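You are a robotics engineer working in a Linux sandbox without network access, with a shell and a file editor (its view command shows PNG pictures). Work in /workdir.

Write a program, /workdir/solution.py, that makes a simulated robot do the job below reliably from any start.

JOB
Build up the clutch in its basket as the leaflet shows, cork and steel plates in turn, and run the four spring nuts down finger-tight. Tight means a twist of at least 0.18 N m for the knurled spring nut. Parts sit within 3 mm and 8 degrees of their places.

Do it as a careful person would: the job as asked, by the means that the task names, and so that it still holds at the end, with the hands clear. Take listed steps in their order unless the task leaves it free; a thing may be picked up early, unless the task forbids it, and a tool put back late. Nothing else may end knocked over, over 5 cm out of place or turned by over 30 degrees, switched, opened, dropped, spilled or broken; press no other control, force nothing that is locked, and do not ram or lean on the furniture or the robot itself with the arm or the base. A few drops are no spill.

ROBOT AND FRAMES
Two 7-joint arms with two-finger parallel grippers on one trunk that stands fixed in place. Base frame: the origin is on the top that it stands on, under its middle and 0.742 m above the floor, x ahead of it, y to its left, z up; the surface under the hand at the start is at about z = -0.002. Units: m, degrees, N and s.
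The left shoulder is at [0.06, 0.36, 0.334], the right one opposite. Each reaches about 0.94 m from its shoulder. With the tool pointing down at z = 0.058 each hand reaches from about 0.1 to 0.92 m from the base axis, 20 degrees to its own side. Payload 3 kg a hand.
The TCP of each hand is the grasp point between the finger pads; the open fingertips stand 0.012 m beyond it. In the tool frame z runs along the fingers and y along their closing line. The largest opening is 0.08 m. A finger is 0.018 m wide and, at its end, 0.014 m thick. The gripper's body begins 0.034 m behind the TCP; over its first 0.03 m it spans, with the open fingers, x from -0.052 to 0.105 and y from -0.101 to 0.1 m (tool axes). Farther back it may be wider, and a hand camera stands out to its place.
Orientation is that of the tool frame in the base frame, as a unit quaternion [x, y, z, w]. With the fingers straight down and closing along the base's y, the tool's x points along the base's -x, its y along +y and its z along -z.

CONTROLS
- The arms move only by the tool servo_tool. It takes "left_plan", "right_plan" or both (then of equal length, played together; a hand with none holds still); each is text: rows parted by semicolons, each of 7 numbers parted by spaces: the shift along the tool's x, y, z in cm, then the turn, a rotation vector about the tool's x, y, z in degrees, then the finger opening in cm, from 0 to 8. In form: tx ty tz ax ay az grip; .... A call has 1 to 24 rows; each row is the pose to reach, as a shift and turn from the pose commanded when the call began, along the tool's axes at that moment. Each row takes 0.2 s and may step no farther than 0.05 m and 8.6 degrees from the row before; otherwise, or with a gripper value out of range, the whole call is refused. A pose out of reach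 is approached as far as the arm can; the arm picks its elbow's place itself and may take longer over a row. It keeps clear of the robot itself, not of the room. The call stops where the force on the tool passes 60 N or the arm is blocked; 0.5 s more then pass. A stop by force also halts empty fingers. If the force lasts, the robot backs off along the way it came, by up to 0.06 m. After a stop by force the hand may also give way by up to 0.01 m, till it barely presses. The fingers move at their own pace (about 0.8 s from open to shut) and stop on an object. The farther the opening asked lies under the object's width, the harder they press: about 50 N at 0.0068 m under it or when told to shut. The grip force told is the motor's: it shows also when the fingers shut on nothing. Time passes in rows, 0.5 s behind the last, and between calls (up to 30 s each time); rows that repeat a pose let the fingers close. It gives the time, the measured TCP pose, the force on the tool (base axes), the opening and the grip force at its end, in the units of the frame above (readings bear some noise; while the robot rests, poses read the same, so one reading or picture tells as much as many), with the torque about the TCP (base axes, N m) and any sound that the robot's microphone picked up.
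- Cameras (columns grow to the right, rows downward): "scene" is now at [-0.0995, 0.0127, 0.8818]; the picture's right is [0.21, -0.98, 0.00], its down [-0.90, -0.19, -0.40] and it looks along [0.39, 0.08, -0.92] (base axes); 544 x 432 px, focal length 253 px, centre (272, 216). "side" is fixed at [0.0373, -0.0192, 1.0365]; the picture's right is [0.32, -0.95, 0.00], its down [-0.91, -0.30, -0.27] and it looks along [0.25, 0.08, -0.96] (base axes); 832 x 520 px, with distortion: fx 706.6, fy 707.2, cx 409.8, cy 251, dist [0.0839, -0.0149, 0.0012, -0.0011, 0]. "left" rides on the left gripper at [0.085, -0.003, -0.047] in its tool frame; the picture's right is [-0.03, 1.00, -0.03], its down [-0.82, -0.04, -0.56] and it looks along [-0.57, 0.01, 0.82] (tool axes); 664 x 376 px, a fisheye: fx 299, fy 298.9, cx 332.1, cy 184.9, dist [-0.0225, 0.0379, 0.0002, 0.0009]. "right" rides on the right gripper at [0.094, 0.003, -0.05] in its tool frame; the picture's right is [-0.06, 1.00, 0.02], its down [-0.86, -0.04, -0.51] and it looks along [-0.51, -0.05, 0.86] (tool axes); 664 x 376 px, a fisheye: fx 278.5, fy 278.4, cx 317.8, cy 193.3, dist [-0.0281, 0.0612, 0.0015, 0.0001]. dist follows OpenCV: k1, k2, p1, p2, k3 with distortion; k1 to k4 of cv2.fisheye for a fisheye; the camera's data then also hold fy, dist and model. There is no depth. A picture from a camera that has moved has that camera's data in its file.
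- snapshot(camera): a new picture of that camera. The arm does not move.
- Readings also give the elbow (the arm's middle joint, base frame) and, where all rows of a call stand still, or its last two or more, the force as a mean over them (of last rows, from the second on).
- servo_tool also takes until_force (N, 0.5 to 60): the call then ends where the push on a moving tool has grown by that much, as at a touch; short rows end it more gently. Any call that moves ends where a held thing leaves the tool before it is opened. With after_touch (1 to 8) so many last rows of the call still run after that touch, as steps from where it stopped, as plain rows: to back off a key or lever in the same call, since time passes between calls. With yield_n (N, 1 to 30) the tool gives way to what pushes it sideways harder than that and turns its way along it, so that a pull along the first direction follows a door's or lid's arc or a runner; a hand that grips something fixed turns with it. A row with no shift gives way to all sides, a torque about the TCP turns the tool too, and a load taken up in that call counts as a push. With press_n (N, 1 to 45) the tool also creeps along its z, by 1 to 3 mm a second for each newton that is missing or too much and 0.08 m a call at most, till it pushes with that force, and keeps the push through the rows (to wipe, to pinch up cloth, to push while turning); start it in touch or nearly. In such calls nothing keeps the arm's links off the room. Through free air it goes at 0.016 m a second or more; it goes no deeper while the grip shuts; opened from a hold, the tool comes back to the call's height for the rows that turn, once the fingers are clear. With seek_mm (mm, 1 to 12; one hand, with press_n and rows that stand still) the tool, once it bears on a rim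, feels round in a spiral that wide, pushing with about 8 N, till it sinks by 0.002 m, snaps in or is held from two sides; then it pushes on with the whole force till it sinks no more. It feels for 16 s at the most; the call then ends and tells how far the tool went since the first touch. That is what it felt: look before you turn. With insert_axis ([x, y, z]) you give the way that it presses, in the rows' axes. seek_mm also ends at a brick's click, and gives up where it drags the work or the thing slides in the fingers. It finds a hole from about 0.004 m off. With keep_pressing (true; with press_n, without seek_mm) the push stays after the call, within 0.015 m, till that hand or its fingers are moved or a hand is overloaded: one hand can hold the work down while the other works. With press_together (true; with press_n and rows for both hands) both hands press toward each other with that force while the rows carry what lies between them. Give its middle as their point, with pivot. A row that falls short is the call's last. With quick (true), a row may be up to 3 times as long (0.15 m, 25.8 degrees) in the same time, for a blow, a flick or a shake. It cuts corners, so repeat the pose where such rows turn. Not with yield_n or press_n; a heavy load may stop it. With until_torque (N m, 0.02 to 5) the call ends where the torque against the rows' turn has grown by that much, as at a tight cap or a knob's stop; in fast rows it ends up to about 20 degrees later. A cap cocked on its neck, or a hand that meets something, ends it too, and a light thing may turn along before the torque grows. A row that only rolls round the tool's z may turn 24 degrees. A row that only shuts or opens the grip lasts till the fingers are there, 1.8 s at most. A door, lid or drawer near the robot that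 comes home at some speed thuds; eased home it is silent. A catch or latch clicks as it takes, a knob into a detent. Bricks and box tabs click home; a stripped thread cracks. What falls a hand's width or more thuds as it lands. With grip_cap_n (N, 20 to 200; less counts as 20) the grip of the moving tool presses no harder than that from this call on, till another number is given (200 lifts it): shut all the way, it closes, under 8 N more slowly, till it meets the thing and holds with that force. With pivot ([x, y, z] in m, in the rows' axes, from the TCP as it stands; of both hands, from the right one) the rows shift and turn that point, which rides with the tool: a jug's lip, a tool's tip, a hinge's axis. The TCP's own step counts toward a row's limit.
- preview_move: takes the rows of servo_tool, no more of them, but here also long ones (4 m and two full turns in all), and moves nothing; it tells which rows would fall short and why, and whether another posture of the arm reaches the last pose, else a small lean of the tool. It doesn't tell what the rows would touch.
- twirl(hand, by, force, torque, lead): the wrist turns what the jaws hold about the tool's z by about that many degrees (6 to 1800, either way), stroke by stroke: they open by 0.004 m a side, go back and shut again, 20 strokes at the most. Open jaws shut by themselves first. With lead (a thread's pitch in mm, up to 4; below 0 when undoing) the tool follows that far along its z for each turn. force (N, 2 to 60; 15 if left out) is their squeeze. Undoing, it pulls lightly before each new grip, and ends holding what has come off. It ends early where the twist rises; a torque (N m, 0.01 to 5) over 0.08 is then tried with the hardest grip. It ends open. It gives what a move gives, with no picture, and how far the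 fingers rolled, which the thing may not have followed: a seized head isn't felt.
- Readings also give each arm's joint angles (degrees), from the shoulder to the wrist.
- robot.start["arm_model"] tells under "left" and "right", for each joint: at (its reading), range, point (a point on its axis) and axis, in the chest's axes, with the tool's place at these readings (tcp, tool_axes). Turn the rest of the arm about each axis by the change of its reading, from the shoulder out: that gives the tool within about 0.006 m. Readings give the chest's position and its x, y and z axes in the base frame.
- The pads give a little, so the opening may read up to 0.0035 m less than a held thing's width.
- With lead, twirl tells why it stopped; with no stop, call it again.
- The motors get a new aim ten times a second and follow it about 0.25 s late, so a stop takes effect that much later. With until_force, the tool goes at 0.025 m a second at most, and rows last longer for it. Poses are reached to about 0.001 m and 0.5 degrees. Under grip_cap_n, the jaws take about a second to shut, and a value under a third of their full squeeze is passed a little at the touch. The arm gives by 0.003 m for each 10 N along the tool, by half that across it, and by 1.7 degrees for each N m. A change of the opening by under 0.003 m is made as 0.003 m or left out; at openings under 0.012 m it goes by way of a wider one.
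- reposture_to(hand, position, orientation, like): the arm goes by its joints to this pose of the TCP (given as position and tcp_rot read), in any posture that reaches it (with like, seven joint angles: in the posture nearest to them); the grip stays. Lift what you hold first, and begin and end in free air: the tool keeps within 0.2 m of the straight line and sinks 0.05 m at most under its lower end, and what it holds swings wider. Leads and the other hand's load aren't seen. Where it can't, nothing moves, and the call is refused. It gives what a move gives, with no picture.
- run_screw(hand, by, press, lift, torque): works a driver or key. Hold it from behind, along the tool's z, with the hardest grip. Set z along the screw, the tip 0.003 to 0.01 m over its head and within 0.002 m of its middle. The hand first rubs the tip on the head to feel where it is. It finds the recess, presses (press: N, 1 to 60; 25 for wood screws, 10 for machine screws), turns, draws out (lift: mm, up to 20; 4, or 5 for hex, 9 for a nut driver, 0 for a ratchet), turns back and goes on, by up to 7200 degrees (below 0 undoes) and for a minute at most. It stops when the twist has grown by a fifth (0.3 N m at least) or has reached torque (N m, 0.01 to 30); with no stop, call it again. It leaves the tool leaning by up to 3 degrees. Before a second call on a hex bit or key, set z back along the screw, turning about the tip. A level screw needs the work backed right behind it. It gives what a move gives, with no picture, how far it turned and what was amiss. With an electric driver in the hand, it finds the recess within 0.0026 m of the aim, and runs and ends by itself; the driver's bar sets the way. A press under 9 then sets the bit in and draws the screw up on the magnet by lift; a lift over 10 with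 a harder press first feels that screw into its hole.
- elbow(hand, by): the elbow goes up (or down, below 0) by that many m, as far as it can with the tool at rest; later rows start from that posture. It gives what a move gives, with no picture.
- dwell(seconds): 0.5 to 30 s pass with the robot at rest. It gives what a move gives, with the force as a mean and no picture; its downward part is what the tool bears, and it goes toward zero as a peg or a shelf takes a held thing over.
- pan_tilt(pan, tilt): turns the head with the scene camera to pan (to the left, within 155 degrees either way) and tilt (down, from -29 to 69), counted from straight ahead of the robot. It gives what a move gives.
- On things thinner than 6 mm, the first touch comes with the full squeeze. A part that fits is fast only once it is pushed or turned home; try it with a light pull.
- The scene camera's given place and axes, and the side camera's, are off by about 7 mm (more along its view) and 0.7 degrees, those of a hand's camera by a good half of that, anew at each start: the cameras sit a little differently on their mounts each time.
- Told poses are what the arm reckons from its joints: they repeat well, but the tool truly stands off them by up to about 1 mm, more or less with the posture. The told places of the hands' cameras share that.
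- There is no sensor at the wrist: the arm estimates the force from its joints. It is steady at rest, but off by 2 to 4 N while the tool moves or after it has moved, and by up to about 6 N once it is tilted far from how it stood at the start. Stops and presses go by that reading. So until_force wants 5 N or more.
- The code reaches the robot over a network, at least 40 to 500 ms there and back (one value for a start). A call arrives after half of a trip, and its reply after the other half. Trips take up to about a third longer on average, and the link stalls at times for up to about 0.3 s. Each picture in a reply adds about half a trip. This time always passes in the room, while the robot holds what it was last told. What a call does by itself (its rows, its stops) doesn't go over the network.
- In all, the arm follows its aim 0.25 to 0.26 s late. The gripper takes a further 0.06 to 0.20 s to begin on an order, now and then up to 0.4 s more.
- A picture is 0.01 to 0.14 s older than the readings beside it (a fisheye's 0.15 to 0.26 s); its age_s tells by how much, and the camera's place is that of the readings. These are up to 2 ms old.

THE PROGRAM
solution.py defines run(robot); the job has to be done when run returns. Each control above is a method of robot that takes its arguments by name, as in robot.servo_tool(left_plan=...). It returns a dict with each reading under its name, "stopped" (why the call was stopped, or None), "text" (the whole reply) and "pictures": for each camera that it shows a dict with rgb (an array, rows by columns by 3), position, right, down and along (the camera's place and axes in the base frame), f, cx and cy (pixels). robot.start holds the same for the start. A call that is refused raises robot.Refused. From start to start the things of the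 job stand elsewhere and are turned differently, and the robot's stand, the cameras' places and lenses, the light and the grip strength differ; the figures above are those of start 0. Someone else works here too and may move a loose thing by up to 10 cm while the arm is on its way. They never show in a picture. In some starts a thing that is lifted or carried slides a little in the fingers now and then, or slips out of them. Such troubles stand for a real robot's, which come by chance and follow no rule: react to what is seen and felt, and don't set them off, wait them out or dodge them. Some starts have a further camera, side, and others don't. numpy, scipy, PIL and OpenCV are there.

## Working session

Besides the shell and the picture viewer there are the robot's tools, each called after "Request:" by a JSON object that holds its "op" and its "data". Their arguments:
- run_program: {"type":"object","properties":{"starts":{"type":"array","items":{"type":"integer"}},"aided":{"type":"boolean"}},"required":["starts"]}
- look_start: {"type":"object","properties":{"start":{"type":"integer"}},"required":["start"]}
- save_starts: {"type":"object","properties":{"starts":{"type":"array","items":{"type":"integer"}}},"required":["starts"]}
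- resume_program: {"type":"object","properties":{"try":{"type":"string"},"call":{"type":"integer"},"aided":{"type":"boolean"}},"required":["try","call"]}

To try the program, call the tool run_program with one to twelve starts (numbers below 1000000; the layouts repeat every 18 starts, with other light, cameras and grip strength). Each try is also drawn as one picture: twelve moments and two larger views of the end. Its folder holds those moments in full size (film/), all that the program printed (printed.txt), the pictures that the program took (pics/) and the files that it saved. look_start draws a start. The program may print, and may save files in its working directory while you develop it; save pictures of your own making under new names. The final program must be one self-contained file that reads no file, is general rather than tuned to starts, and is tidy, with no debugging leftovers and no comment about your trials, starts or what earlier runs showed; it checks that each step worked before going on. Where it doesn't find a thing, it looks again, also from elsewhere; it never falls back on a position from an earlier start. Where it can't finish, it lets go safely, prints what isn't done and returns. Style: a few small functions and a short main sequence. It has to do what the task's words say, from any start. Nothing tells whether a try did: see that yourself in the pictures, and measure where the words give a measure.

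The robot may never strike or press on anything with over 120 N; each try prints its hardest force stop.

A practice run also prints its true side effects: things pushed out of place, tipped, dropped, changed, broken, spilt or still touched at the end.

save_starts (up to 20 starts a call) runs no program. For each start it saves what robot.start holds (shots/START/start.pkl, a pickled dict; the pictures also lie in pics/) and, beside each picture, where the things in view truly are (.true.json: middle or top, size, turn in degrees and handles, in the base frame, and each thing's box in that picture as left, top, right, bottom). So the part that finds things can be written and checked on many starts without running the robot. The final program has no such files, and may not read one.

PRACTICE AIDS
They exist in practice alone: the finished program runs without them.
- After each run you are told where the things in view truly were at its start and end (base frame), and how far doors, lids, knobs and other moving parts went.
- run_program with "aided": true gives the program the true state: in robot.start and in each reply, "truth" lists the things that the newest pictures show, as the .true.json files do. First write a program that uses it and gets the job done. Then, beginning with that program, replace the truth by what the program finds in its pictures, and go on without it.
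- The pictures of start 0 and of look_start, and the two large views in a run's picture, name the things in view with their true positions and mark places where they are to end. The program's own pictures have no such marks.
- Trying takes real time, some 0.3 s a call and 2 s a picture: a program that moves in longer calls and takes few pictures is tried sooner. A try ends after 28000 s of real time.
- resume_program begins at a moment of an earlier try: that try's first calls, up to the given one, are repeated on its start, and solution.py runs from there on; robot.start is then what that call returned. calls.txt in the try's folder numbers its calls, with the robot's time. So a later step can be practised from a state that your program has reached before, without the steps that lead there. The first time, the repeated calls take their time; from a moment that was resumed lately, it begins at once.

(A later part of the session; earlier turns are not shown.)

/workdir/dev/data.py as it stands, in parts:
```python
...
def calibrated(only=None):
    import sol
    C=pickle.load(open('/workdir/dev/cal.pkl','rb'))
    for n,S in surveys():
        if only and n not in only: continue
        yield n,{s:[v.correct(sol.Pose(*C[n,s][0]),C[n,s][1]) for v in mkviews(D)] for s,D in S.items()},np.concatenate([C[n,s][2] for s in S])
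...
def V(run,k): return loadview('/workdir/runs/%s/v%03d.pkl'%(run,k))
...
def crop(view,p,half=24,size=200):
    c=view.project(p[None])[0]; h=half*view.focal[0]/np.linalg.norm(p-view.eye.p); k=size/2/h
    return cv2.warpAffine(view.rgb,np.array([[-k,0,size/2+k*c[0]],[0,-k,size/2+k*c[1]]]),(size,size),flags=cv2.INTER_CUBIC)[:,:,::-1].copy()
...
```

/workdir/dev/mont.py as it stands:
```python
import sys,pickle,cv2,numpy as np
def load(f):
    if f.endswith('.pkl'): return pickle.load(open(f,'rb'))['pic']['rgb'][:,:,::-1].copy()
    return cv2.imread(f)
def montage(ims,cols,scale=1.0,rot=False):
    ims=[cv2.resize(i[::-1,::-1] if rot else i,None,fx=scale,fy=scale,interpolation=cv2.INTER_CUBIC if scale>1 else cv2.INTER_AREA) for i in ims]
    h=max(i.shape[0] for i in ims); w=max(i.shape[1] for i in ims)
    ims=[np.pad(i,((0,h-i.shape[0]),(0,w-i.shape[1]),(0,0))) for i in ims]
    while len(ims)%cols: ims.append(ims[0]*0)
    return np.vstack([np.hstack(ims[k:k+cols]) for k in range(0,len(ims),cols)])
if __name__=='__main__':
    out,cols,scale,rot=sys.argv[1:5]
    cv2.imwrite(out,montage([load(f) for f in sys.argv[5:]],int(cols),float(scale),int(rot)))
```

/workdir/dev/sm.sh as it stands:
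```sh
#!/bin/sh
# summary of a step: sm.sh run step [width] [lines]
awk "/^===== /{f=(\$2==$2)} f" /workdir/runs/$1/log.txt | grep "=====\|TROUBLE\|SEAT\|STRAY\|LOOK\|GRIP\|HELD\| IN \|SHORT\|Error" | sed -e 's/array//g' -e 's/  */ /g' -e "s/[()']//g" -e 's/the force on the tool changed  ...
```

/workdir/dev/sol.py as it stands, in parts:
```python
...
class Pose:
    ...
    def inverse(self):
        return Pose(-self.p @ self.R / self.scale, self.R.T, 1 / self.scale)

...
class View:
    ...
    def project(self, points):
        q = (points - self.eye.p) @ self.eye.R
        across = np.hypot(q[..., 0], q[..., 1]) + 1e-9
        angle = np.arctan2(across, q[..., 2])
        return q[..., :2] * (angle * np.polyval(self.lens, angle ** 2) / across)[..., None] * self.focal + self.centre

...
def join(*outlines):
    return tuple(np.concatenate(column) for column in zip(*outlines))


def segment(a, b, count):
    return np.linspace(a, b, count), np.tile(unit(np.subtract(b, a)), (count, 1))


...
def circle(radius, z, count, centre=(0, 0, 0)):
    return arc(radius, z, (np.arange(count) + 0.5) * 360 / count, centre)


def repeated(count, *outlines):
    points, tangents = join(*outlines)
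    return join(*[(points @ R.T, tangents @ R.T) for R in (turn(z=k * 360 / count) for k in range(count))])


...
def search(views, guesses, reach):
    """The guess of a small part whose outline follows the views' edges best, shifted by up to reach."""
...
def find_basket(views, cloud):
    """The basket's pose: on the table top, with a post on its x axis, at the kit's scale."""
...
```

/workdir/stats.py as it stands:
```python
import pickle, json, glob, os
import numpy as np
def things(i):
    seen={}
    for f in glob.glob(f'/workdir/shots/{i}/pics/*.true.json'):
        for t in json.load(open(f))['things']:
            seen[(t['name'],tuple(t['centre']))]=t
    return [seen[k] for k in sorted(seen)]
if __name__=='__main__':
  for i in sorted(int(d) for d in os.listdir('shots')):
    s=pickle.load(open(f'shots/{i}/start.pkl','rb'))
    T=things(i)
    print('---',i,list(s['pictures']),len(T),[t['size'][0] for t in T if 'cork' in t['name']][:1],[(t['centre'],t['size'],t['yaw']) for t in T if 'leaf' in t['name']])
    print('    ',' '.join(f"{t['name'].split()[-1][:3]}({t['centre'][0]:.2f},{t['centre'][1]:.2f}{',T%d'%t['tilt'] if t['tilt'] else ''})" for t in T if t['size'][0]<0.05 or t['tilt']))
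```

```bash
cd /workdir && cat src/20_camera.py src/40_fit.py; cat dev/data.py dev/t12.py dev/t19.py
```

```text
# ---------------------------------------------------------------- hand cameras

LUMA_CHROMA = np.array([[0.33, 0.34, 0.33], [0.8, -0.8, 0.0], [0.4, 0.4, -0.8]], np.float32)
FINGER_PIECES = [[(0, 10), (15, 10), (15, -6), (0, -14)],
                 [(15, -6), (7, -6), (16, -24), (28, -22)],
                 [(28, -22), (12, -22), (0, -45), (28, -45)]]


def grain_of(colours):
    """Edge directions as doubled angles, each of a length that tends to 1 for a clear edge."""
    tones = cv2.GaussianBlur(colours @ LUMA_CHROMA.T, (0, 0), 0.7)
    slope = ((np.gradient(tones, axis=0) + 1j * np.gradient(tones, axis=1)) ** 2).sum(-1)
    return slope / (abs(slope) + 60)


class View:
    """A picture of a hand's fisheye camera and the pose it was taken from."""

    def __init__(self, picture, tool, opening):
        self.rgb, self.tool, self.opening = picture["rgb"], tool, opening
        axes = np.array([picture["right"], picture["down"], picture["along"]]).T
        self.told = Pose(np.array(picture["position"]) * 1000, turn(*turn_of(axes)))
        self.eye = self.told
        self.focal = np.array([picture["f"], picture.get("fy", picture["f"])])
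        self.centre = np.array([picture["cx"], picture["cy"]])
        self.lens = [*picture["dist"][::-1], 1.0]
        self.free = np.ones(self.rgb.shape[:2], np.uint8)

    def correct(self, mount, gains):
        """Applies the camera's true mount and white balance, and masks the fingers."""
        self.eye = self.told @ mount
        self.rgb = np.clip(self.rgb * gains + 0.5, 0, 255 * gains.min()).astype(np.uint8)
        rows, columns = np.indices(self.free.shape)
        self.free[np.hypot(columns - self.centre[0], rows - self.centre[1]) > 305] = 0
        for side, piece in itertools.product((-1, 1), FINGER_PIECES):
            self.hide(self.tool([(x, side * (self.opening / 2 + y), z) for y, z in piece for x in (-10, 10)]))
        return self

    def hide(self, points):
        cv2.fillConvexPoly(self.free, cv2.convexHull(self.project(points).round().astype(np.int32)), 0)

    def project(self, points):
        q = (points - self.eye.p) @ self.eye.R
        across = np.hypot(q[..., 0], q[..., 1]) + 1e-9
        angle = np.arctan2(across, q[..., 2])
        return q[..., :2] * (angle * np.polyval(self.lens, angle ** 2) / across)[..., None] * self.focal + self.centre

    def rays(self, pixels):
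        """Directions in the camera's own axes."""
        m = (pixels - self.centre) / self.focal
        table = np.linspace(0, 1.6, 800)
        angle = np.interp(np.linalg.norm(m, axis=-1), table * np.polyval(self.lens, table ** 2), table)[..., None]
        return np.concatenate([unit(m) * np.sin(angle), np.cos(angle)], -1)

    def colours(self, pixels):
        return cv2.remap(self.rgb, pixels.astype(np.float32), None, cv2.INTER_CUBIC,
                         borderMode=cv2.BORDER_REPLICATE).astype(np.float32)

    def sees(self, pixels):
        flat = pixels.astype(np.float32).reshape(-1, pixels.shape[-2], 2)
        return cv2.remap(self.free, flat, None, cv2.INTER_NEAREST).reshape(pixels.shape[:-1]) > 0

    def edges(self, points, tangents, reach):
        """For each model point the best edge across it: its pixel, normal and a weight from 0 to 1."""
        pixels = self.project(points)
        along = unit(self.project(points + 0.1 * tangents) - pixels)
        normal = along[:, ::-1] * [1, -1]
        steps = np.arange(-reach - 1, reach + 1.1, 0.5)
        line = pixels[:, None] + steps[:, None] * normal[:, None]
        profile = np.mean([self.colours(line + k * along[:, None]) for k in (-1, 0, 1)], 0) @ LUMA_CHROMA.T
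        slope = np.linalg.norm(profile[:, 2:] - profile[:, :-2], axis=-1)
        slope = ndimage.gaussian_filter1d(slope, 0.6, axis=1)
        before, middle, after = slope[:, :-2], slope[:, 1:-1], slope[:, 2:]
        peaks = middle * (middle >= before) * (middle > after)
        best = np.arange(len(points)), np.argmax(np.sqrt(peaks) * np.exp(-(steps[2:-2] / reach) ** 2), 1)
        bend = np.minimum(before[best] + after[best] - 2 * middle[best], -1e-3)
        offset = steps[2:-2][best[1]] + np.clip(0.25 * (before[best] - after[best]) / bend, -0.5, 0.5)
        found = pixels + offset[:, None] * normal
        weight = np.clip((peaks[best] - 3) / 9, 0, 1) * self.sees(pixels) * self.sees(found)
        return found, normal, weight


def matched_rays(views):
    """Rays to the same feature in two views, as arrays: first view, its ray, second view, its ray."""
    sift = cv2.SIFT_create(1200, contrastThreshold=0.02, enable_precise_upscale=True)
    features = []
    for view in views:
        keys, codes = sift.detectAndCompute(cv2.cvtColor(view.rgb, cv2.COLOR_RGB2GRAY), None)
        features.append((np.array([k.pt for k in keys]), np.sqrt(codes / codes.sum(1, keepdims=True))))
    rows = []
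    for (i, (pa, ca)), (j, (pb, cb)) in itertools.combinations(enumerate(features), 2):
        rows += [(i, *pa[m.queryIdx], j, *pb[m.trainIdx])
                 for m, second in cv2.BFMatcher().knnMatch(ca, cb, k=2) if m.distance < 0.8 * second.distance]
    rows = np.array(rows)
    rows = rows[apart(rows[:, 1:3], rows[:, 4:]) > 3]
    return rows[:, 0].astype(int), views[0].rays(rows[:, 1:3]), rows[:, 3].astype(int), views[0].rays(rows[:, 4:])


def cross_rays(eyes, matches):
    """How many pixels each pair of rays misses by, where they meet, and the sine of their angle."""
    places, axes = np.array([e.p for e in eyes]), np.array([e.R for e in eyes])
    i, a, j, b = matches
    a, b, base = np.einsum("nij,nj->ni", axes[i], a), np.einsum("nij,nj->ni", axes[j], b), places[j] - places[i]
    na, nb, both = np.cross(base, a), np.cross(base, b), np.cross(a, b)
    miss = 290 * (na * b).sum(1) / np.sqrt((na ** 2 + nb ** 2).sum(1) + 1e-9)
    sine = np.linalg.norm(both, axis=1) + 1e-9
    return miss, places[i] + a * ((nb * both).sum(1) / sine ** 2)[:, None], sine


def pad_edges():
    """Edges of the fully opened finger pads, in the tool's axes."""
    return join(*[line for s in (-1, 1) for line in (segment((9, 49.2 * s, -3), (9, 49.2 * s, 7), 6),
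                                                      segment((9, 42 * s, 9.3), (9, 47 * s, 9.3), 6))])


def calibrate(views):
    """The camera's true mount and white balance from overlapping views, and a point cloud of the bench."""
    def mount(x):
        return Pose(x[:3], turn(*x[3:]))

    def ray_misses(x):
        return cross_rays([v.told @ mount(x) for v in views], matches)[0]

    def on_tool(x):
        riding.eye = seat @ mount(x)
        return riding

    matches, x = matched_rays(views), np.zeros(6)
    for tolerance in (3, 1, 0.4):
        x = least_squares(ray_misses, x, loss="cauchy", f_scale=tolerance).x

    seats = [v.tool.inverse() @ v.told for v in views]
    seat = Pose(np.mean([s.p for s in seats], 0), Rotation.from_matrix([s.R for s in seats]).mean().as_matrix())
    riding = copy.copy(views[0])
    riding.rgb = (sum(v.rgb.astype(np.uint16) for v in views) // len(views)).astype(np.uint8)
    points, tangents = pad_edges()

    def all_misses(x):
        rays = ray_misses(x) / 0.4
        pads = weight * ((on_tool(x).project(points) - found) * normal).sum(1)
        return np.r_[np.sign(rays) * np.sqrt(np.log1p(rays ** 2) * 60 / len(rays)), 3 * pads]

    for reach in (14, 5, 3):
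        found, normal, weight = on_tool(x).edges(points, tangents, reach)
        x = least_squares(all_misses, x).x
    miss, cloud, sine = cross_rays([v.told @ mount(x) for v in views], matches)
    pixels = np.concatenate([v.rgb[::8, 60:-60:8].reshape(-1, 3) for v in views]).astype(float)
    pixels = pixels[(pixels.min(1) > 60) & (pixels.max(1) < 240) & (pixels.max(1) < 1.6 * pixels.min(1))]
    grey = np.median(pixels / pixels.mean(1, keepdims=True), 0)
    return mount(x), grey.min() / grey, cloud[(abs(miss) < 0.7) & (sine > 0.25)]


# ---------------------------------------------------------------- measuring

def nudged(pose, step):
    return Pose(pose.p + step[:3], turn(*step[3:6]) @ pose.R, pose.scale * (1 + step[6]))


def fit(views, outline, pose, shift=(5, 5, 5), lean=0.0, spin=10.0, grow=0.0, reaches=(5, 3, 2, 2)):
    """Moves a pose until the outline lies on the views' edges, about as far as the bounds allow.

    Gives the pose and the share of the outline that was found.
    """
    bounds = np.array([*shift, lean, lean, spin, grow]) + 1e-6
    probes = np.diag([0.1] * 6 + [0.001])
    moved, support = np.zeros(7), 0.0
    for reach in reaches:
        rows, seen = [], 0
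        for view in views:
            points, tangents = outline(pose.inverse()(view.eye.p))
            pixels = view.project(pose(points))
            found, normal, weight = view.edges(pose(points), tangents @ pose.R.T, reach)
            slopes = [((view.project(nudged(pose, d)(points)) - pixels) * normal).sum(1) / d.sum() for d in probes]
            rows.append(np.column_stack([*slopes, ((found - pixels) * normal).sum(1), weight]))
            seen += max(view.sees(pixels).sum(), 0.3 * len(points))
        rows = np.concatenate(rows)
        slopes, miss, weight = rows[:, :7], rows[:, 7], rows[:, 8]
        step = np.zeros(7)
        for tolerance in np.geomspace(reach, 0.5, 6):
            trust = weight / (1 + ((miss - slopes @ step) / tolerance) ** 2)
            step = np.linalg.solve(slopes.T * trust @ slopes + np.diag(bounds ** -2),
                                   slopes.T @ (trust * miss) - moved / bounds ** 2)
        pose, moved = nudged(pose, step), moved + step
        support = (weight * np.exp(-(miss - slopes @ step) ** 2)).sum() / seen
    return pose, support


def search(views, guesses, reach):
    """The guess of a small part whose outline follows the views' edges best, shifted by up to reach."""
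    shifts = grid(*[np.arange(-r, r + 0.1, 0.8) for r in reach])
    middle, scores = guesses[0].middle, np.zeros((len(guesses), len(shifts)), np.float32)
    for view in views:
        moves = (view.project(middle + shifts) - view.project(middle)).round().astype(int)
        far = abs(moves).max()
        corner = view.project(middle).round() - far - 60
        patch = corner + np.dstack(np.indices((2 * far + 121,) * 2))
        grain = ndimage.gaussian_filter(grain_of(110 * np.log(view.colours(patch) + 25)), 0.6)
        windows = sliding_window_view(grain * view.sees(patch), (2 * far + 1,) * 2)
        for score, guess in zip(scores, guesses):
            points, tangents = guess.kind.outline(guess.pose.inverse()(view.eye.p))
            pixels = view.project(guess.pose(points))
            along = unit(view.project(guess.pose(points + 0.1 * tangents)) - pixels) @ [1, 1j]
            cells = np.clip(pixels - corner - far + 0.5, 0, 120).astype(int)
            match = -np.tensordot(along ** -2, windows[*cells.T], 1).real - 0.2 * view.sees(pixels).sum()
            score += match[*(moves + far).T] / len(views)
    best, shift = np.unravel_index(np.argmax(scores), scores.shape)
    return Part(guesses[best].kind, guesses[best].pose.shifted(shifts[shift]), scores.max())


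def tints(colours):
    """How warm, how red and how blue each colour is, from 0 to 1."""
    red, green, blue = np.moveaxis(colours, -1, 0)
    warmth, redness = (red - blue) / (red + blue + 20), (red - green) / (red + green + 20)
    return np.clip([(warmth - 0.05) / 0.08, (redness - 0.15) / 0.1, (-warmth - 0.12) / 0.1], 0, 1)


class Chart:
    """A grid on which views are laid out as seen from above, in the base frame or a given one."""

    def __init__(self, low, high, pitch, frame=Pose(np.zeros(3))):
        self.low, self.pitch, self.frame = np.array(low[:2], float), pitch, frame
        self.xy = np.stack(np.meshgrid(*[np.arange(a, b, pitch, dtype=float) for a, b in zip(low[:2], high[:2])],
                                       indexing="ij"), -1)

    def picture(self, view, z):
        """The view's colours on the grid at that height, and where they are of use."""
        pixels = view.project(self.frame(np.dstack([self.xy, np.full(self.xy.shape[:2], z)])))
        eye = self.frame.inverse()(view.eye.p)
        return view.colours(pixels), view.sees(pixels) & (apart(self.xy, eye) < 1.7 * (eye[2] - z))

    def cells(self, points):
        index = np.round((np.asarray(points)[..., :2] - self.low) / self.pitch).astype(int)
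        return tuple(np.moveaxis(np.clip(index, 0, np.array(self.xy.shape[:2]) - 1), -1, 0))

    def grain(self, views, z):
        """Edge directions that the views agree on at that height, as doubled angles."""
        total, count = 0, 0.5
        for view in views:
            colours, good = self.picture(view, z)
            total, count = total + good * grain_of(colours), count + good
        return total / count

    def vote(self, views, z):
        """The tints at that height, averaged over the views."""
        total, count = 0, 0
        for view in views:
            colours, good = self.picture(view, z)
            total, count = total + good * tints(colours), count + good
        return total / np.maximum(count, 2.5)

    def peaks(self, score, spacing, least):
        tops = (score == ndimage.maximum_filter(score, int(2 * spacing / self.pitch))) & (score > least)
        return sorted(zip(score[tops], self.xy[tops]), key=lambda top: -top[0])

    def circles(self, grain, radii):
        """How well circles of these radii about each cell follow the grain."""
        span = np.arange(-int(64 / self.pitch), int(64 / self.pitch) + 1) * self.pitch
        around = np.add.outer(span, 1j * span)
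        band = sum(np.exp(-((abs(around) - r) / self.pitch) ** 2) for r in radii)
        kernel = band * np.exp(2j * np.angle(around)) / band.sum()
        return sum(cv2.filter2D(part(grain).astype(np.float32), -1, part(kernel)) for part in (np.real, np.imag))

    def best_turn(self, grain, marks, centre, period, scales):
        """The pose about centre at which the marks follow the grain best, and how well."""
        points, tangents = (v[:, 0] + 1j * v[:, 1] for v in marks)
        shifts = np.add.outer([-1, 0, 1], [-1j, 0, 1j]).ravel() * self.pitch
        angle, scale, shift = (a.reshape(-1, 1) for a in np.meshgrid(np.arange(0, period, 1.5), scales, shifts))
        spin = np.exp(1j * np.radians(angle))
        placed = complex(*centre[:2]) + shift + scale * spin * points
        score = -(grain[self.cells(np.dstack([placed.real, placed.imag]))] / (spin * tangents) ** 2).real.mean(1)
        k = np.argmax(score)
        return self.frame @ Pose(centre + [shift[k, 0].real, shift[k, 0].imag, 0], turn(z=angle[k, 0]), scale[k, 0]), score[k]


def facing(views, point, most=5):
    """The nearest views that show the point."""
    showing = [v for v in views if v.sees(v.project(point[None]))[0]]
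    return sorted(showing or views, key=lambda v: np.linalg.norm(v.eye.p - point))[:most]


import glob,pickle,re,json,sys
import numpy as np
sys.path.insert(0,'/workdir')
from stats import things
def surveys():
    for f in sorted(glob.glob('/workdir/runs/00[78]_*/survey.pkl')):
        yield int(re.search(r'start(\d+)',f).group(1)), pickle.load(open(f,'rb'))
import cv2
from mont import montage
np.set_printoptions(precision=2,suppress=True,linewidth=170)
def mkviews(D):
    import sol
    return [sol.View(d['pic'],sol.Pose(d['p']*1000,d['R']),d['w']*1000) for d in D]
def calibrated(only=None):
    import sol
    C=pickle.load(open('/workdir/dev/cal.pkl','rb'))
    for n,S in surveys():
        if only and n not in only: continue
        yield n,{s:[v.correct(sol.Pose(*C[n,s][0]),C[n,s][1]) for v in mkviews(D)] for s,D in S.items()},np.concatenate([C[n,s][2] for s in S])
def overlay(view,outline,pose,size=400,pad=1.25,label=None):
    P,T=outline(pose.inverse()(view.eye.p)); uv=view.project(pose(P))
    c=(uv.max(0)+uv.min(0))/2; h=np.ptp(uv,axis=0).max()*pad/2+3; k=size/2/h
    M=np.array([[-k,0,size/2+k*c[0]],[0,-k,size/2+k*c[1]]])
    im=cv2.warpAffine(view.rgb,M,(size,size),flags=cv2.INTER_CUBIC)[:,:,::-1].copy()
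    for p,ok in zip(uv@M[:,:2].T+M[:,2],view.sees(uv)): cv2.circle(im,tuple(int(x) for x in np.round(p*8)),9,(0,255,0) if ok else (255,0,255),-1,cv2.LINE_AA,3)
    if label: cv2.putText(im,label,(3,13),0,.42,(0,0,0),3); cv2.putText(im,label,(3,13),0,.42,(0,255,255),1)
    return im
def loadview(f):
    import sol
    d=pickle.load(open(f,'rb')); v=object.__new__(sol.View)
    v.rgb=cv2.imdecode(d['rgb'],1); v.free=np.unpackbits(d['free'])[:v.rgb.size//3].reshape(v.rgb.shape[:2])
    for k in ('tool','told','eye'): setattr(v,k,sol.Pose(*d[k]))
    for k in ('opening','focal','centre','lens','side','truth','cal'): setattr(v,k,d[k])
    return v
def V(run,k): return loadview('/workdir/runs/%s/v%03d.pkl'%(run,k))
def bench(run,first=1):
    import sol
    views=[V(run,k) for k in range(first,first+18)]; clouds=[]
    for vs in (views[:9],views[9:]):
        *o,c=sol.calibrate(vs); clouds.append(c)
        for v in vs: v.correct(*o)
    b=object.__new__(sol.Bench); b.chart=sol.Chart(*sol.BENCH_AREA,2); cloud=np.concatenate(clouds)
    b.basket=sol.find_basket(views,cloud); b.leaflet=sol.Leaflet(cloud,b.basket); b.take_stock(views); return b,views
def closeups(pattern='01[79]_*'):
    import os
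    for d in sorted(glob.glob('/workdir/runs/'+pattern)):
        L=open(d+'/log.txt').read(); run=os.path.basename(d)
        for blk in L.split('===== ')[1:]:
            m=re.match(r'(.*?) \[(.*?)\] firstpic (\d+)',blk)
            pics=[int(x) for x in re.findall(r' pic (\d+)',blk)]
            yield run,m.group(1),np.array(m.group(2).split(),float),pics
def crop(view,p,half=24,size=200):
    c=view.project(p[None])[0]; h=half*view.focal[0]/np.linalg.norm(p-view.eye.p); k=size/2/h
    return cv2.warpAffine(view.rgb,np.array([[-k,0,size/2+k*c[0]],[0,-k,size/2+k*c[1]]]),(size,size),flags=cv2.INTER_CUBIC)[:,:,::-1].copy()
def seats(pattern='02*'):
    import os,sol
    for d in sorted(glob.glob('/workdir/runs/'+pattern)):
        if not os.path.exists(d+'/state.pkl'): continue
        S={k:sol.Pose(*v) for k,v in pickle.load(open(d+'/state.pkl','rb')).items()}; run=os.path.basename(d)
        for n,k in re.findall(r'SEAT (\d+) pic (\d+)',open(d+'/log.txt').read()):
            vs=[V(run,int(k)-1),V(run,int(k))]
            yield run,int(n),vs,S[vs[0].side]
KN={'cork-':'CORK','tooth':'STEEL','press':'PLATE','brass':'BUTTON','clutc':'SPRING','knurl':'NUT'}
def truths(vs):
    import sol
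    T={}
    for v in vs:
        for t in v.truth or []:
            if t['name'][:5] in KN and 'leaflet' not in t['name']: T[t['name'],tuple(t['centre'])]=(getattr(sol,KN[t['name'][:5]]),np.array(t['centre'])*1000,t['tilt'],t['yaw'])
    return list(T.values())
def seats3(pattern='021*'):
    import os,sol
    for d in sorted(glob.glob('/workdir/runs/'+pattern)):
        if not os.path.exists(d+'/state.pkl'): continue
        S={k:sol.Pose(*v) for k,v in pickle.load(open(d+'/state.pkl','rb')).items()}; run=os.path.basename(d)
        for n,k,ok in re.findall(r'SEAT (\d+) pic (\d+) (\w+)',open(d+'/log.txt').read()):
            yield run,int(n),int(k),ok=='True',S
from data import *
import sys
ims=[]
for a in sys.argv[2:]:
    run,ks=a.split(':')
    for k in ks.split(','):
        v=V(run,int(k)); im=v.rgb[::-1,::-1,::-1][:,70:-70].copy(); cv2.putText(im,run+' '+k,(3,14),0,.5,(0,255,255),1); ims.append(im)
cv2.imwrite('/workdir/v/a.png',montage(ims,int(sys.argv[1])))
from data import *
import sys
ims=[]
for a in sys.argv[3:]:
    run,ks,p=a.split(':'); p=np.array(p.split(','),float)
    for k in ks.split(','):
        im=crop(V(run,int(k)),p,float(sys.argv[2]),1600//max(int(sys.argv[1]),4)); cv2.putText(im,run+' '+k,(3,14),0,.45,(0,255,255),1); ims.append(im)
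cv2.imwrite('/workdir/v/a.png',montage(ims,int(sys.argv[1])))
```

```bash
cd /workdir && for s in 6 14 30 5 13; do echo "--- $s"; sh dev/sm.sh 023_start$s 11 170 8; done; cat dev/t23.py
```

```text
--- 6
===== 11 spring nut
 LOOK pic 117 nut [226 21 0] t0 s25.3 -> nut [227 22 0] t0 s14.7 [nut, [ 0.44, -0.69, -0.73], 0]
TROUBLE something is in the way beside the spring nut
 SEAT 11 pic 121 False []
 LOOK pic 146 nut [227 21 -1] t0 s23.0 -> nut [227 22 0] t0 s16.0 [nut, [ 0.39, -0.61, -0.73], 0]
TROUBLE stopped in row 1 left hand: TOUCH
 SEAT 11 pic 150 False []
 LOOK pic 175 nut [227 21 0] t0 s24.6 -> nut [226 22 0] t0 s13.6 [nut, [ 0.53, -0.88, -0.94], 0]
--- 14
===== 11 spring nut
 LOOK pic 207 nut [274 66 1] t0 s21.9 -> nut [274 66 0] t0 s11.7 [nut, [-0.01, 0.35, 0.21], 0]
TROUBLE something is in the way beside the spring nut
 SEAT 11 pic 211 False []
 LOOK pic 236 nut [274 65 0] t0 s24.7 -> nut [274 66 0] t0 s8.1 [nut, [-0.29, 0.32, -0.24], 0]
TROUBLE something is in the way beside the spring nut
 SEAT 11 pic 240 False []
 LOOK pic 265 nut [274 66 0] t0 s22.4 -> nut [274 65 0] t0 s21.8 [nut, [-0.09, 0.61, -0.03], 0]
--- 30
===== 11 spring nut
 LOOK pic 233 nut [282 110 4] t0 s18.9 -> nut [283 110 4] t0 s25.7 [nut, [-0.64, 0.1 , 0.25], 0]
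TROUBLE stopped in row 1 left hand: TOUCH
 SEAT 11 pic 237 False []
 LOOK pic 262 nut [282 110 4] t0 s20.0 -> nut [283 110 4] t0 s24.7 [nut, [-0.64, 0.12, 0.19], 0]
TROUBLE stopped in row 1 left hand: TOUCH
 SEAT 11 pic 266 False []
 LOOK pic 291 nut [282 110 4] t0 s21.0 -> nut [283 110 4] t0 s24.1 [nut, [-0.57, -0.36, -0.05], 0]
--- 5
===== 11 spring nut
 LOOK pic 120 nut [246 39 3] t0 s24.1 -> nut [246 39 3] t0 s21.6 [nut, [ 0.48, -0.32, -0.09], 0]
TROUBLE something is in the way beside the spring nut
 SEAT 11 pic 124 False []
 LOOK pic 149 nut [246 39 3] t0 s23.8 -> nut [246 40 4] t0 s9.2 [nut, [ 0.46, -0.83, -0.54], 0]
TROUBLE something is in the way beside the spring nut
 SEAT 11 pic 153 False []
 LOOK pic 178 nut [246 39 3] t0 s23.5 -> nut [246 39 3] t0 s21.8 [nut, [ 0.27, -0.24, 0.24], 0]
--- 13
===== 11 spring nut
 LOOK pic 117 nut [191 53 -2] t0 s20.1 -> nut [192 54 -2] t0 s16.7 [nut, [-0.7 , -0.88, 0.13], 0]
TROUBLE something is in the way beside the spring nut
 SEAT 11 pic 121 False []
 LOOK pic 146 nut [192 54 -2] t0 s21.4 -> nut [192 54 -2] t0 s9.6 [nut, [-0.56, -0.91, 0.39], 0]
TROUBLE something is in the way beside the spring nut
 SEAT 11 pic 150 False []
 LOOK pic 175 nut [192 53 -2] t0 s23.3 -> nut [192 54 -2] t0 s11.4 [nut, [-0.52, -0.75, 0.1 ], 0]
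from data import *
import sol,os
M=np.full((20,24),99.)
for d in sorted(glob.glob('/workdir/runs/02*')):
    if not os.path.exists(d+'/state.pkl'): continue
    S={k:sol.Pose(*v) for k,v in pickle.load(open(d+'/state.pkl','rb')).items()}
    for l in open(d+'/log.txt'):
        m=re.search(r"#(\d+) t\d+ servo (\w) (?:\{.*?\})? \[(.*?)\] h(\S+) \[(.*?)\]",l)
        if m:
            p=np.array(m[3].split(),float); ln=np.array(m[5].split(),float)
            if p[2]>80: continue
            P=sol.Pose(p,sol.downward(float(m[4]))@sol.turn(*ln)); B=S['left' if m[2]=='l' else 'right']
            st=P.inverse()(B(np.r_[[sol.POST_CIRCLE*sol.toward(a)+76*sol.UP for a in range(0,360,90)],sol.circle(54,44,48)[0]]))
            for x,y,z in st:
                i,j=int((x+85)//10),int((y+120)//10)
                if 0<=i<20 and 0<=j<24: M[i,j]=min(M[i,j],z)
print('    ',' '.join('%3d'%abs(j*10-115) for j in range(24)))
for i in range(20): print('%4d'%(i*10-80),' '.join('%3d'%-z if z<-10 else '  .' for z in M[i]))
```

```bash
cd /workdir/dev && python3 t19.py 4 60 023_start14:205,206,207,208:280,74,5 023_start5:118,119,120,121:250,33,5 023_start30:231,232,233,234:283,105,5
```

```text
(no output)
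```

View /workdir/v/a.png

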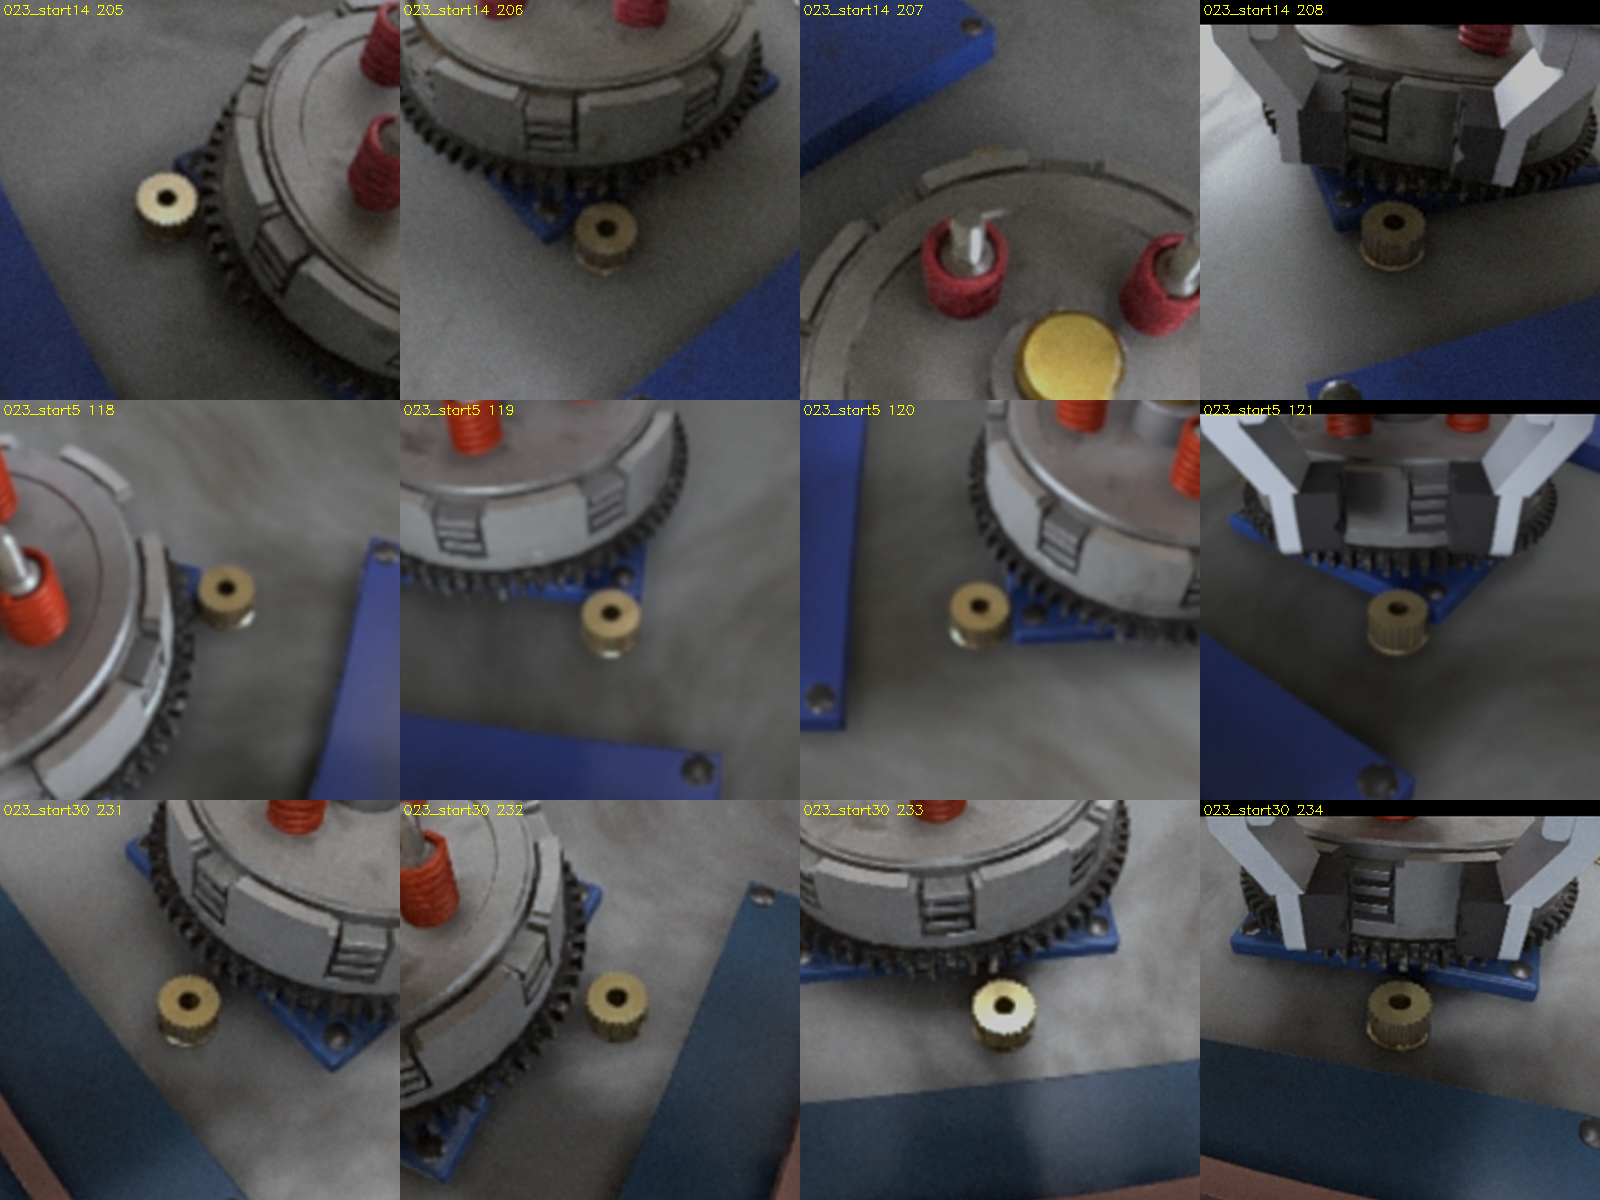

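```bash
cd /workdir/dev && cat > t26.py <<'E'
from data import *
import sol
ims=[]
def ol(eye):
    sq=lambda z: sol.repeated(4,sol.segment((-H,H,z),(H,H,z),15))
    return sol.join(sol.circle(RG,ZG,90),sq(ZF),sq(0))
RG,ZG,H,ZF=map(float,sys.argv[1:5])
for run,k,p in [('023_start30',233,(283,95,10)),('023_start30',234,(283,95,10)),('023_start30',231,(283,95,10)),('023_start5',119,(255,28,10)),('023_start5',121,(255,28,10)),('023_start14',206,(284,80,10))]:
    v=V(run,k); S={k:sol.Pose(*x) for k,x in pickle.load(open('/workdir/runs/'+run+'/state.pkl','rb')).items()}; B=S[v.side]
    p=np.array(p,float); size=520; half=55
    c=v.project(p[None])[0]; h=half*v.focal[0]/np.linalg.norm(p-v.eye.p); kk=size/2/h
    M=np.array([[-kk,0,size/2+kk*c[0]],[0,-kk,size/2+kk*c[1]]]); im=crop(v,p,half,size)
    for q in v.project(B(ol(None)[0]))@M[:,:2].T+M[:,2]: cv2.circle(im,tuple(int(x) for x in q.round()),1,(0,255,0),-1)
    ims.append(im)
cv2.imwrite('/workdir/v/a.png',montage(ims,3))
E
python3 t26.py 62 18 52 6
```

```text
(no output)
```

View /workdir/v/a.png

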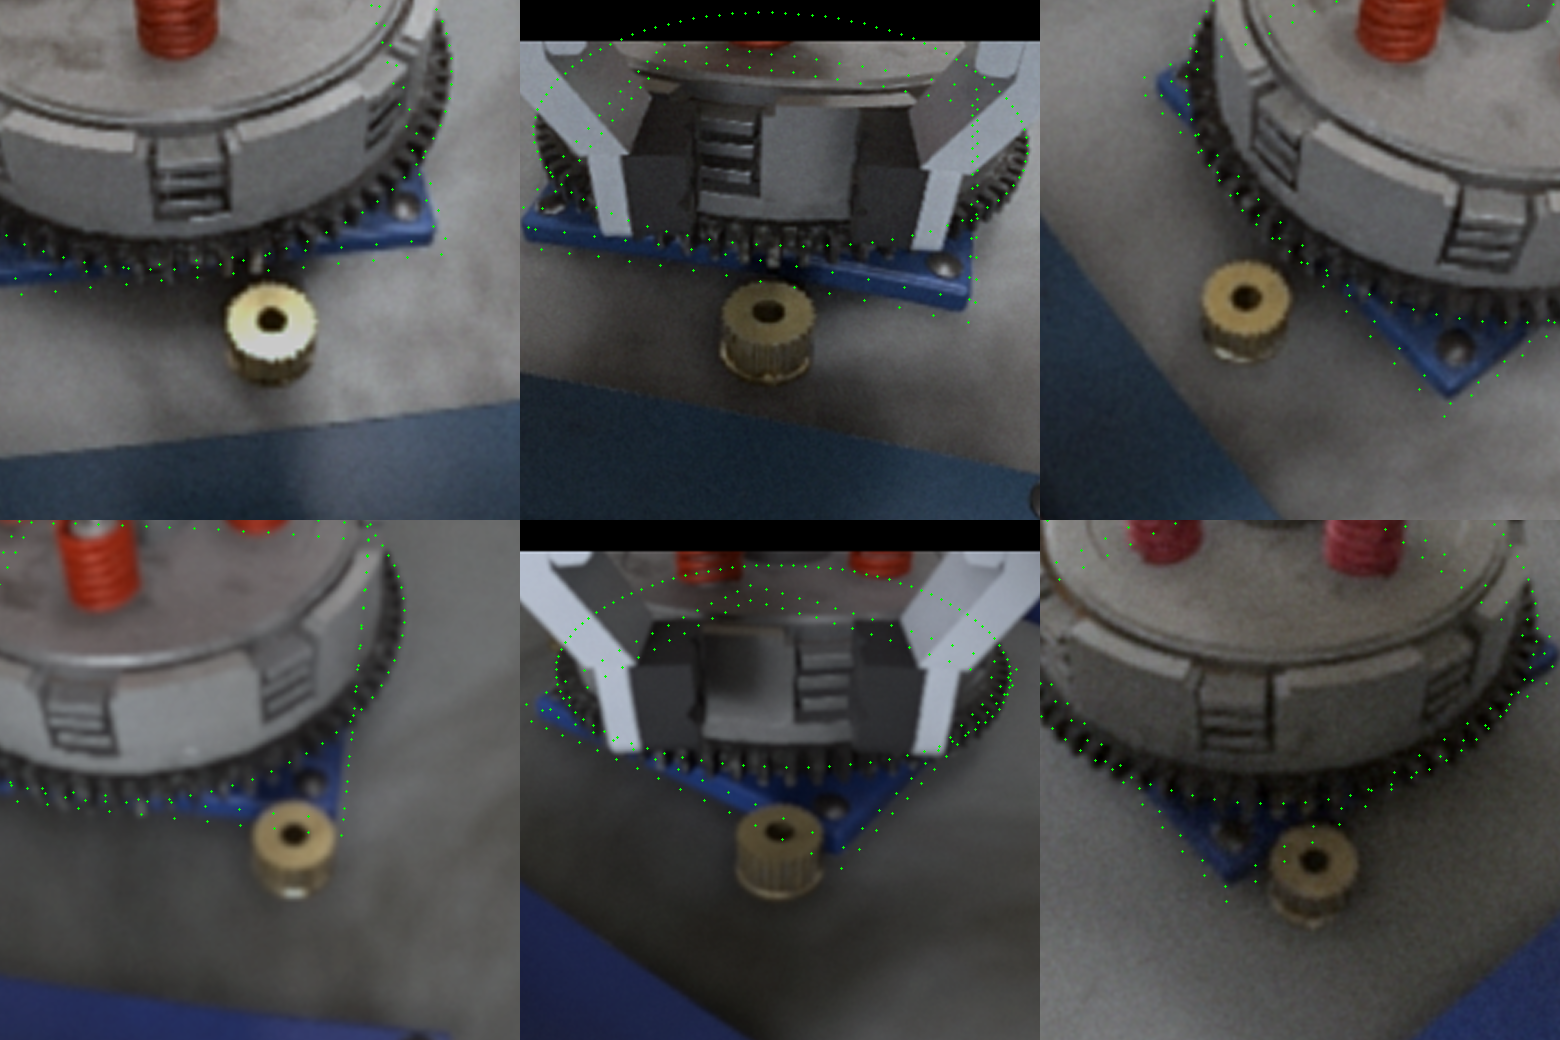

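```bash
cd /workdir && cat stats.py | head -30; ls shots | wc -l; python3 - <<'E'
import sys,glob,os,numpy as np
from stats import things
rows=[]
for n in sorted(map(int,os.listdir('shots'))):
    T=things(n)
    if n==0: print([(t['name'],t.get('size')) for t in T][:30]); 
E
```

```text
import pickle, json, glob, os
import numpy as np
def things(i):
    seen={}
    for f in glob.glob(f'/workdir/shots/{i}/pics/*.true.json'):
        for t in json.load(open(f))['things']:
            seen[(t['name'],tuple(t['centre']))]=t
    return [seen[k] for k in sorted(seen)]
if __name__=='__main__':
  for i in sorted(int(d) for d in os.listdir('shots')):
    s=pickle.load(open(f'shots/{i}/start.pkl','rb'))
    T=things(i)
    print('---',i,list(s['pictures']),len(T),[t['size'][0] for t in T if 'cork' in t['name']][:1],[(t['centre'],t['size'],t['yaw']) for t in T if 'leaf' in t['name']])
    print('    ',' '.join(f"{t['name'].split()[-1][:3]}({t['centre'][0]:.2f},{t['centre'][1]:.2f}{',T%d'%t['tilt'] if t['tilt'] else ''})" for t in T if t['size'][0]<0.05 or t['tilt']))
58
[('brass thrust button', [0.019, 0.019, 0.02]), ('clutch pack leaflet', [0.445, 0.204, 0.281]), ('clutch spring', [0.016, 0.016, 0.02]), ('clutch spring', [0.016, 0.016, 0.02]), ('clutch spring', [0.016, 0.016, 0.02]), ('clutch spring', [0.016, 0.016, 0.02]), ('cork-lined plate', [0.111, 0.111, 0.003]), ('cork-lined plate', [0.111, 0.111, 0.003]), ('cork-lined plate', [0.111, 0.111, 0.003]), ('knurled spring nut', [0.018, 0.018, 0.011]), ('knurled spring nut', [0.018, 0.018, 0.011]), ('knurled spring nut', [0.018, 0.018, 0.011]), ('knurled spring nut', [0.018, 0.018, 0.011]), ('pressure plate', [0.099, 0.099, 0.017]), ('toothed steel plate', [0.1, 0.1, 0.002]), ('toothed steel plate', [0.1, 0.1, 0.002])]
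```

```bash
cd /workdir/dev && cat > t27.py <<'E'
from data import *
import sol,os
B={}
for d in sorted(glob.glob('/workdir/runs/02*')):
    if os.path.exists(d+'/state.pkl'):
        S=pickle.load(open(d+'/state.pkl','rb'))
        if 'B' in S: B[int(re.search(r'start(\d+)',d)[1])]=sol.Pose(*S['B'])
for n,vs,cloud in calibrated():
    if n not in B: B[n]=sol.find_basket(vs['left']+vs['right'],cloud)
for n in sorted(B):
    q=[(t['name'].split()[-1],B[n].inverse()(np.array(t['centre'])*1000)) for t in things(n) if t['size'][0]<.05]
    q.sort(key=lambda a:np.hypot(*a[1][:2]))
    print(n,B[n].p.round(),[(a,p[:2].round().astype(int).tolist(),int(np.hypot(*p[:2]))) for a,p in q[:3] if np.hypot(*p[:2])<110])
E
python3 t27.py
```

```text
0 [247.  72.  -2.] [('spring', [-81, 10], 81), ('spring', [68, 46], 81)]
1 [261.  15.  -1.] [('spring', [80, 24], 83), ('nut', [-44, -85], 95), ('nut', [65, -87], 108)]
2 [262.  28.  -6.] [('nut', [-100, 3], 99), ('nut', [-71, -83], 109)]
3 [269.  65.  -3.] [('nut', [70, -34], 77), ('nut', [-58, -60], 83)]
4 [283.  11.  -3.] [('spring', [-15, 94], 95)]
5 [293. -19.  -3.] [('nut', [-42, 60], 73), ('nut', [83, 10], 83), ('nut', [79, 59], 98)]
6 [303.  -2.  -6.] [('nut', [-71, 23], 74), ('spring', [34, -82], 88)]
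7 [260.  83.  -9.] [('nut', [-64, -40], 75), ('button', [-52, 63], 81)]
8 [280.  24.  -3.] [('nut', [77, 10], 77), ('spring', [-88, -40], 96), ('spring', [-104, -7], 103)]
9 [304.  25.  -0.] [('spring', [46, 60], 75), ('spring', [103, 36], 108)]
10 [283.  76.  -9.] [('nut', [12, -71], 72), ('nut', [80, -40], 89)]
11 [271.  78.  -1.] [('spring', [-42, -73], 84), ('nut', [78, -67], 102)]
12 [296.  33.  -3.] [('nut', [14, -71], 72), ('spring', [34, 68], 76), ('spring', [95, 10], 95)]
13 [263.  85.  -8.] [('nut', [69, 33], 76), ('spring', [51, 90], 102)]
14 [319. 127.  -6.] [('nut', [37, 60], 70), ('nut', [-102, 27], 105)]
15 [268.  84.  -5.] [('spring', [-69, -36], 77), ('spring', [-19, -82], 84), ('nut', [97, 26], 100)]
16 [312.  34.  -5.] [('spring', [-61, 55], 81), ('spring', [70, -69], 98)]
17 [277.  50.  -7.] [('spring', [59, 42], 72), ('spring', [-70, -34], 77), ('nut', [-25, 82], 85)]
19 [262.  15.  -0.] [('spring', [80, 24], 83), ('nut', [-45, -86], 96), ('nut', [64, -88], 108)]
21 [269.  65.  -2.] [('nut', [69, -34], 77), ('nut', [-59, -59], 83)]
22 [283.  10.  -3.] [('spring', [-15, 94], 95)]
23 [293. -18.  -2.] [('nut', [-42, 60], 73), ('nut', [84, 10], 84), ('nut', [79, 59], 98)]
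24 [304.  -2.  -7.] [('nut', [-72, 23], 75), ('spring', [34, -80], 87)]
26 [279.  23.  -3.] [('nut', [71, 9], 71), ('spring', [-89, -40], 97), ('spring', [-104, -7], 104)]
28 [284.  76.  -9.] [('nut', [11, -71], 72), ('nut', [80, -41], 90)]
29 [271.  77.  -1.] [('spring', [-42, -72], 83), ('nut', [78, -67], 102)]
30 [296.  33.  -2.] [('spring', [33, 69], 76), ('spring', [72, -60], 93), ('spring', [95, 10], 95)]
32 [319. 127.  -5.] [('nut', [38, 60], 70), ('nut', [-103, 27], 106)]
33 [269.  84.  -5.] [('spring', [-68, -36], 77), ('spring', [-19, -79], 81), ('nut', [98, 27], 101)]
35 [277.  50.  -7.] [('spring', [60, 41], 72), ('spring', [-70, -34], 77), ('nut', [-24, 82], 85)]
37 [262.  15.  -0.] [('spring', [80, 24], 83), ('nut', [-44, -86], 97), ('nut', [65, -87], 108)]
```

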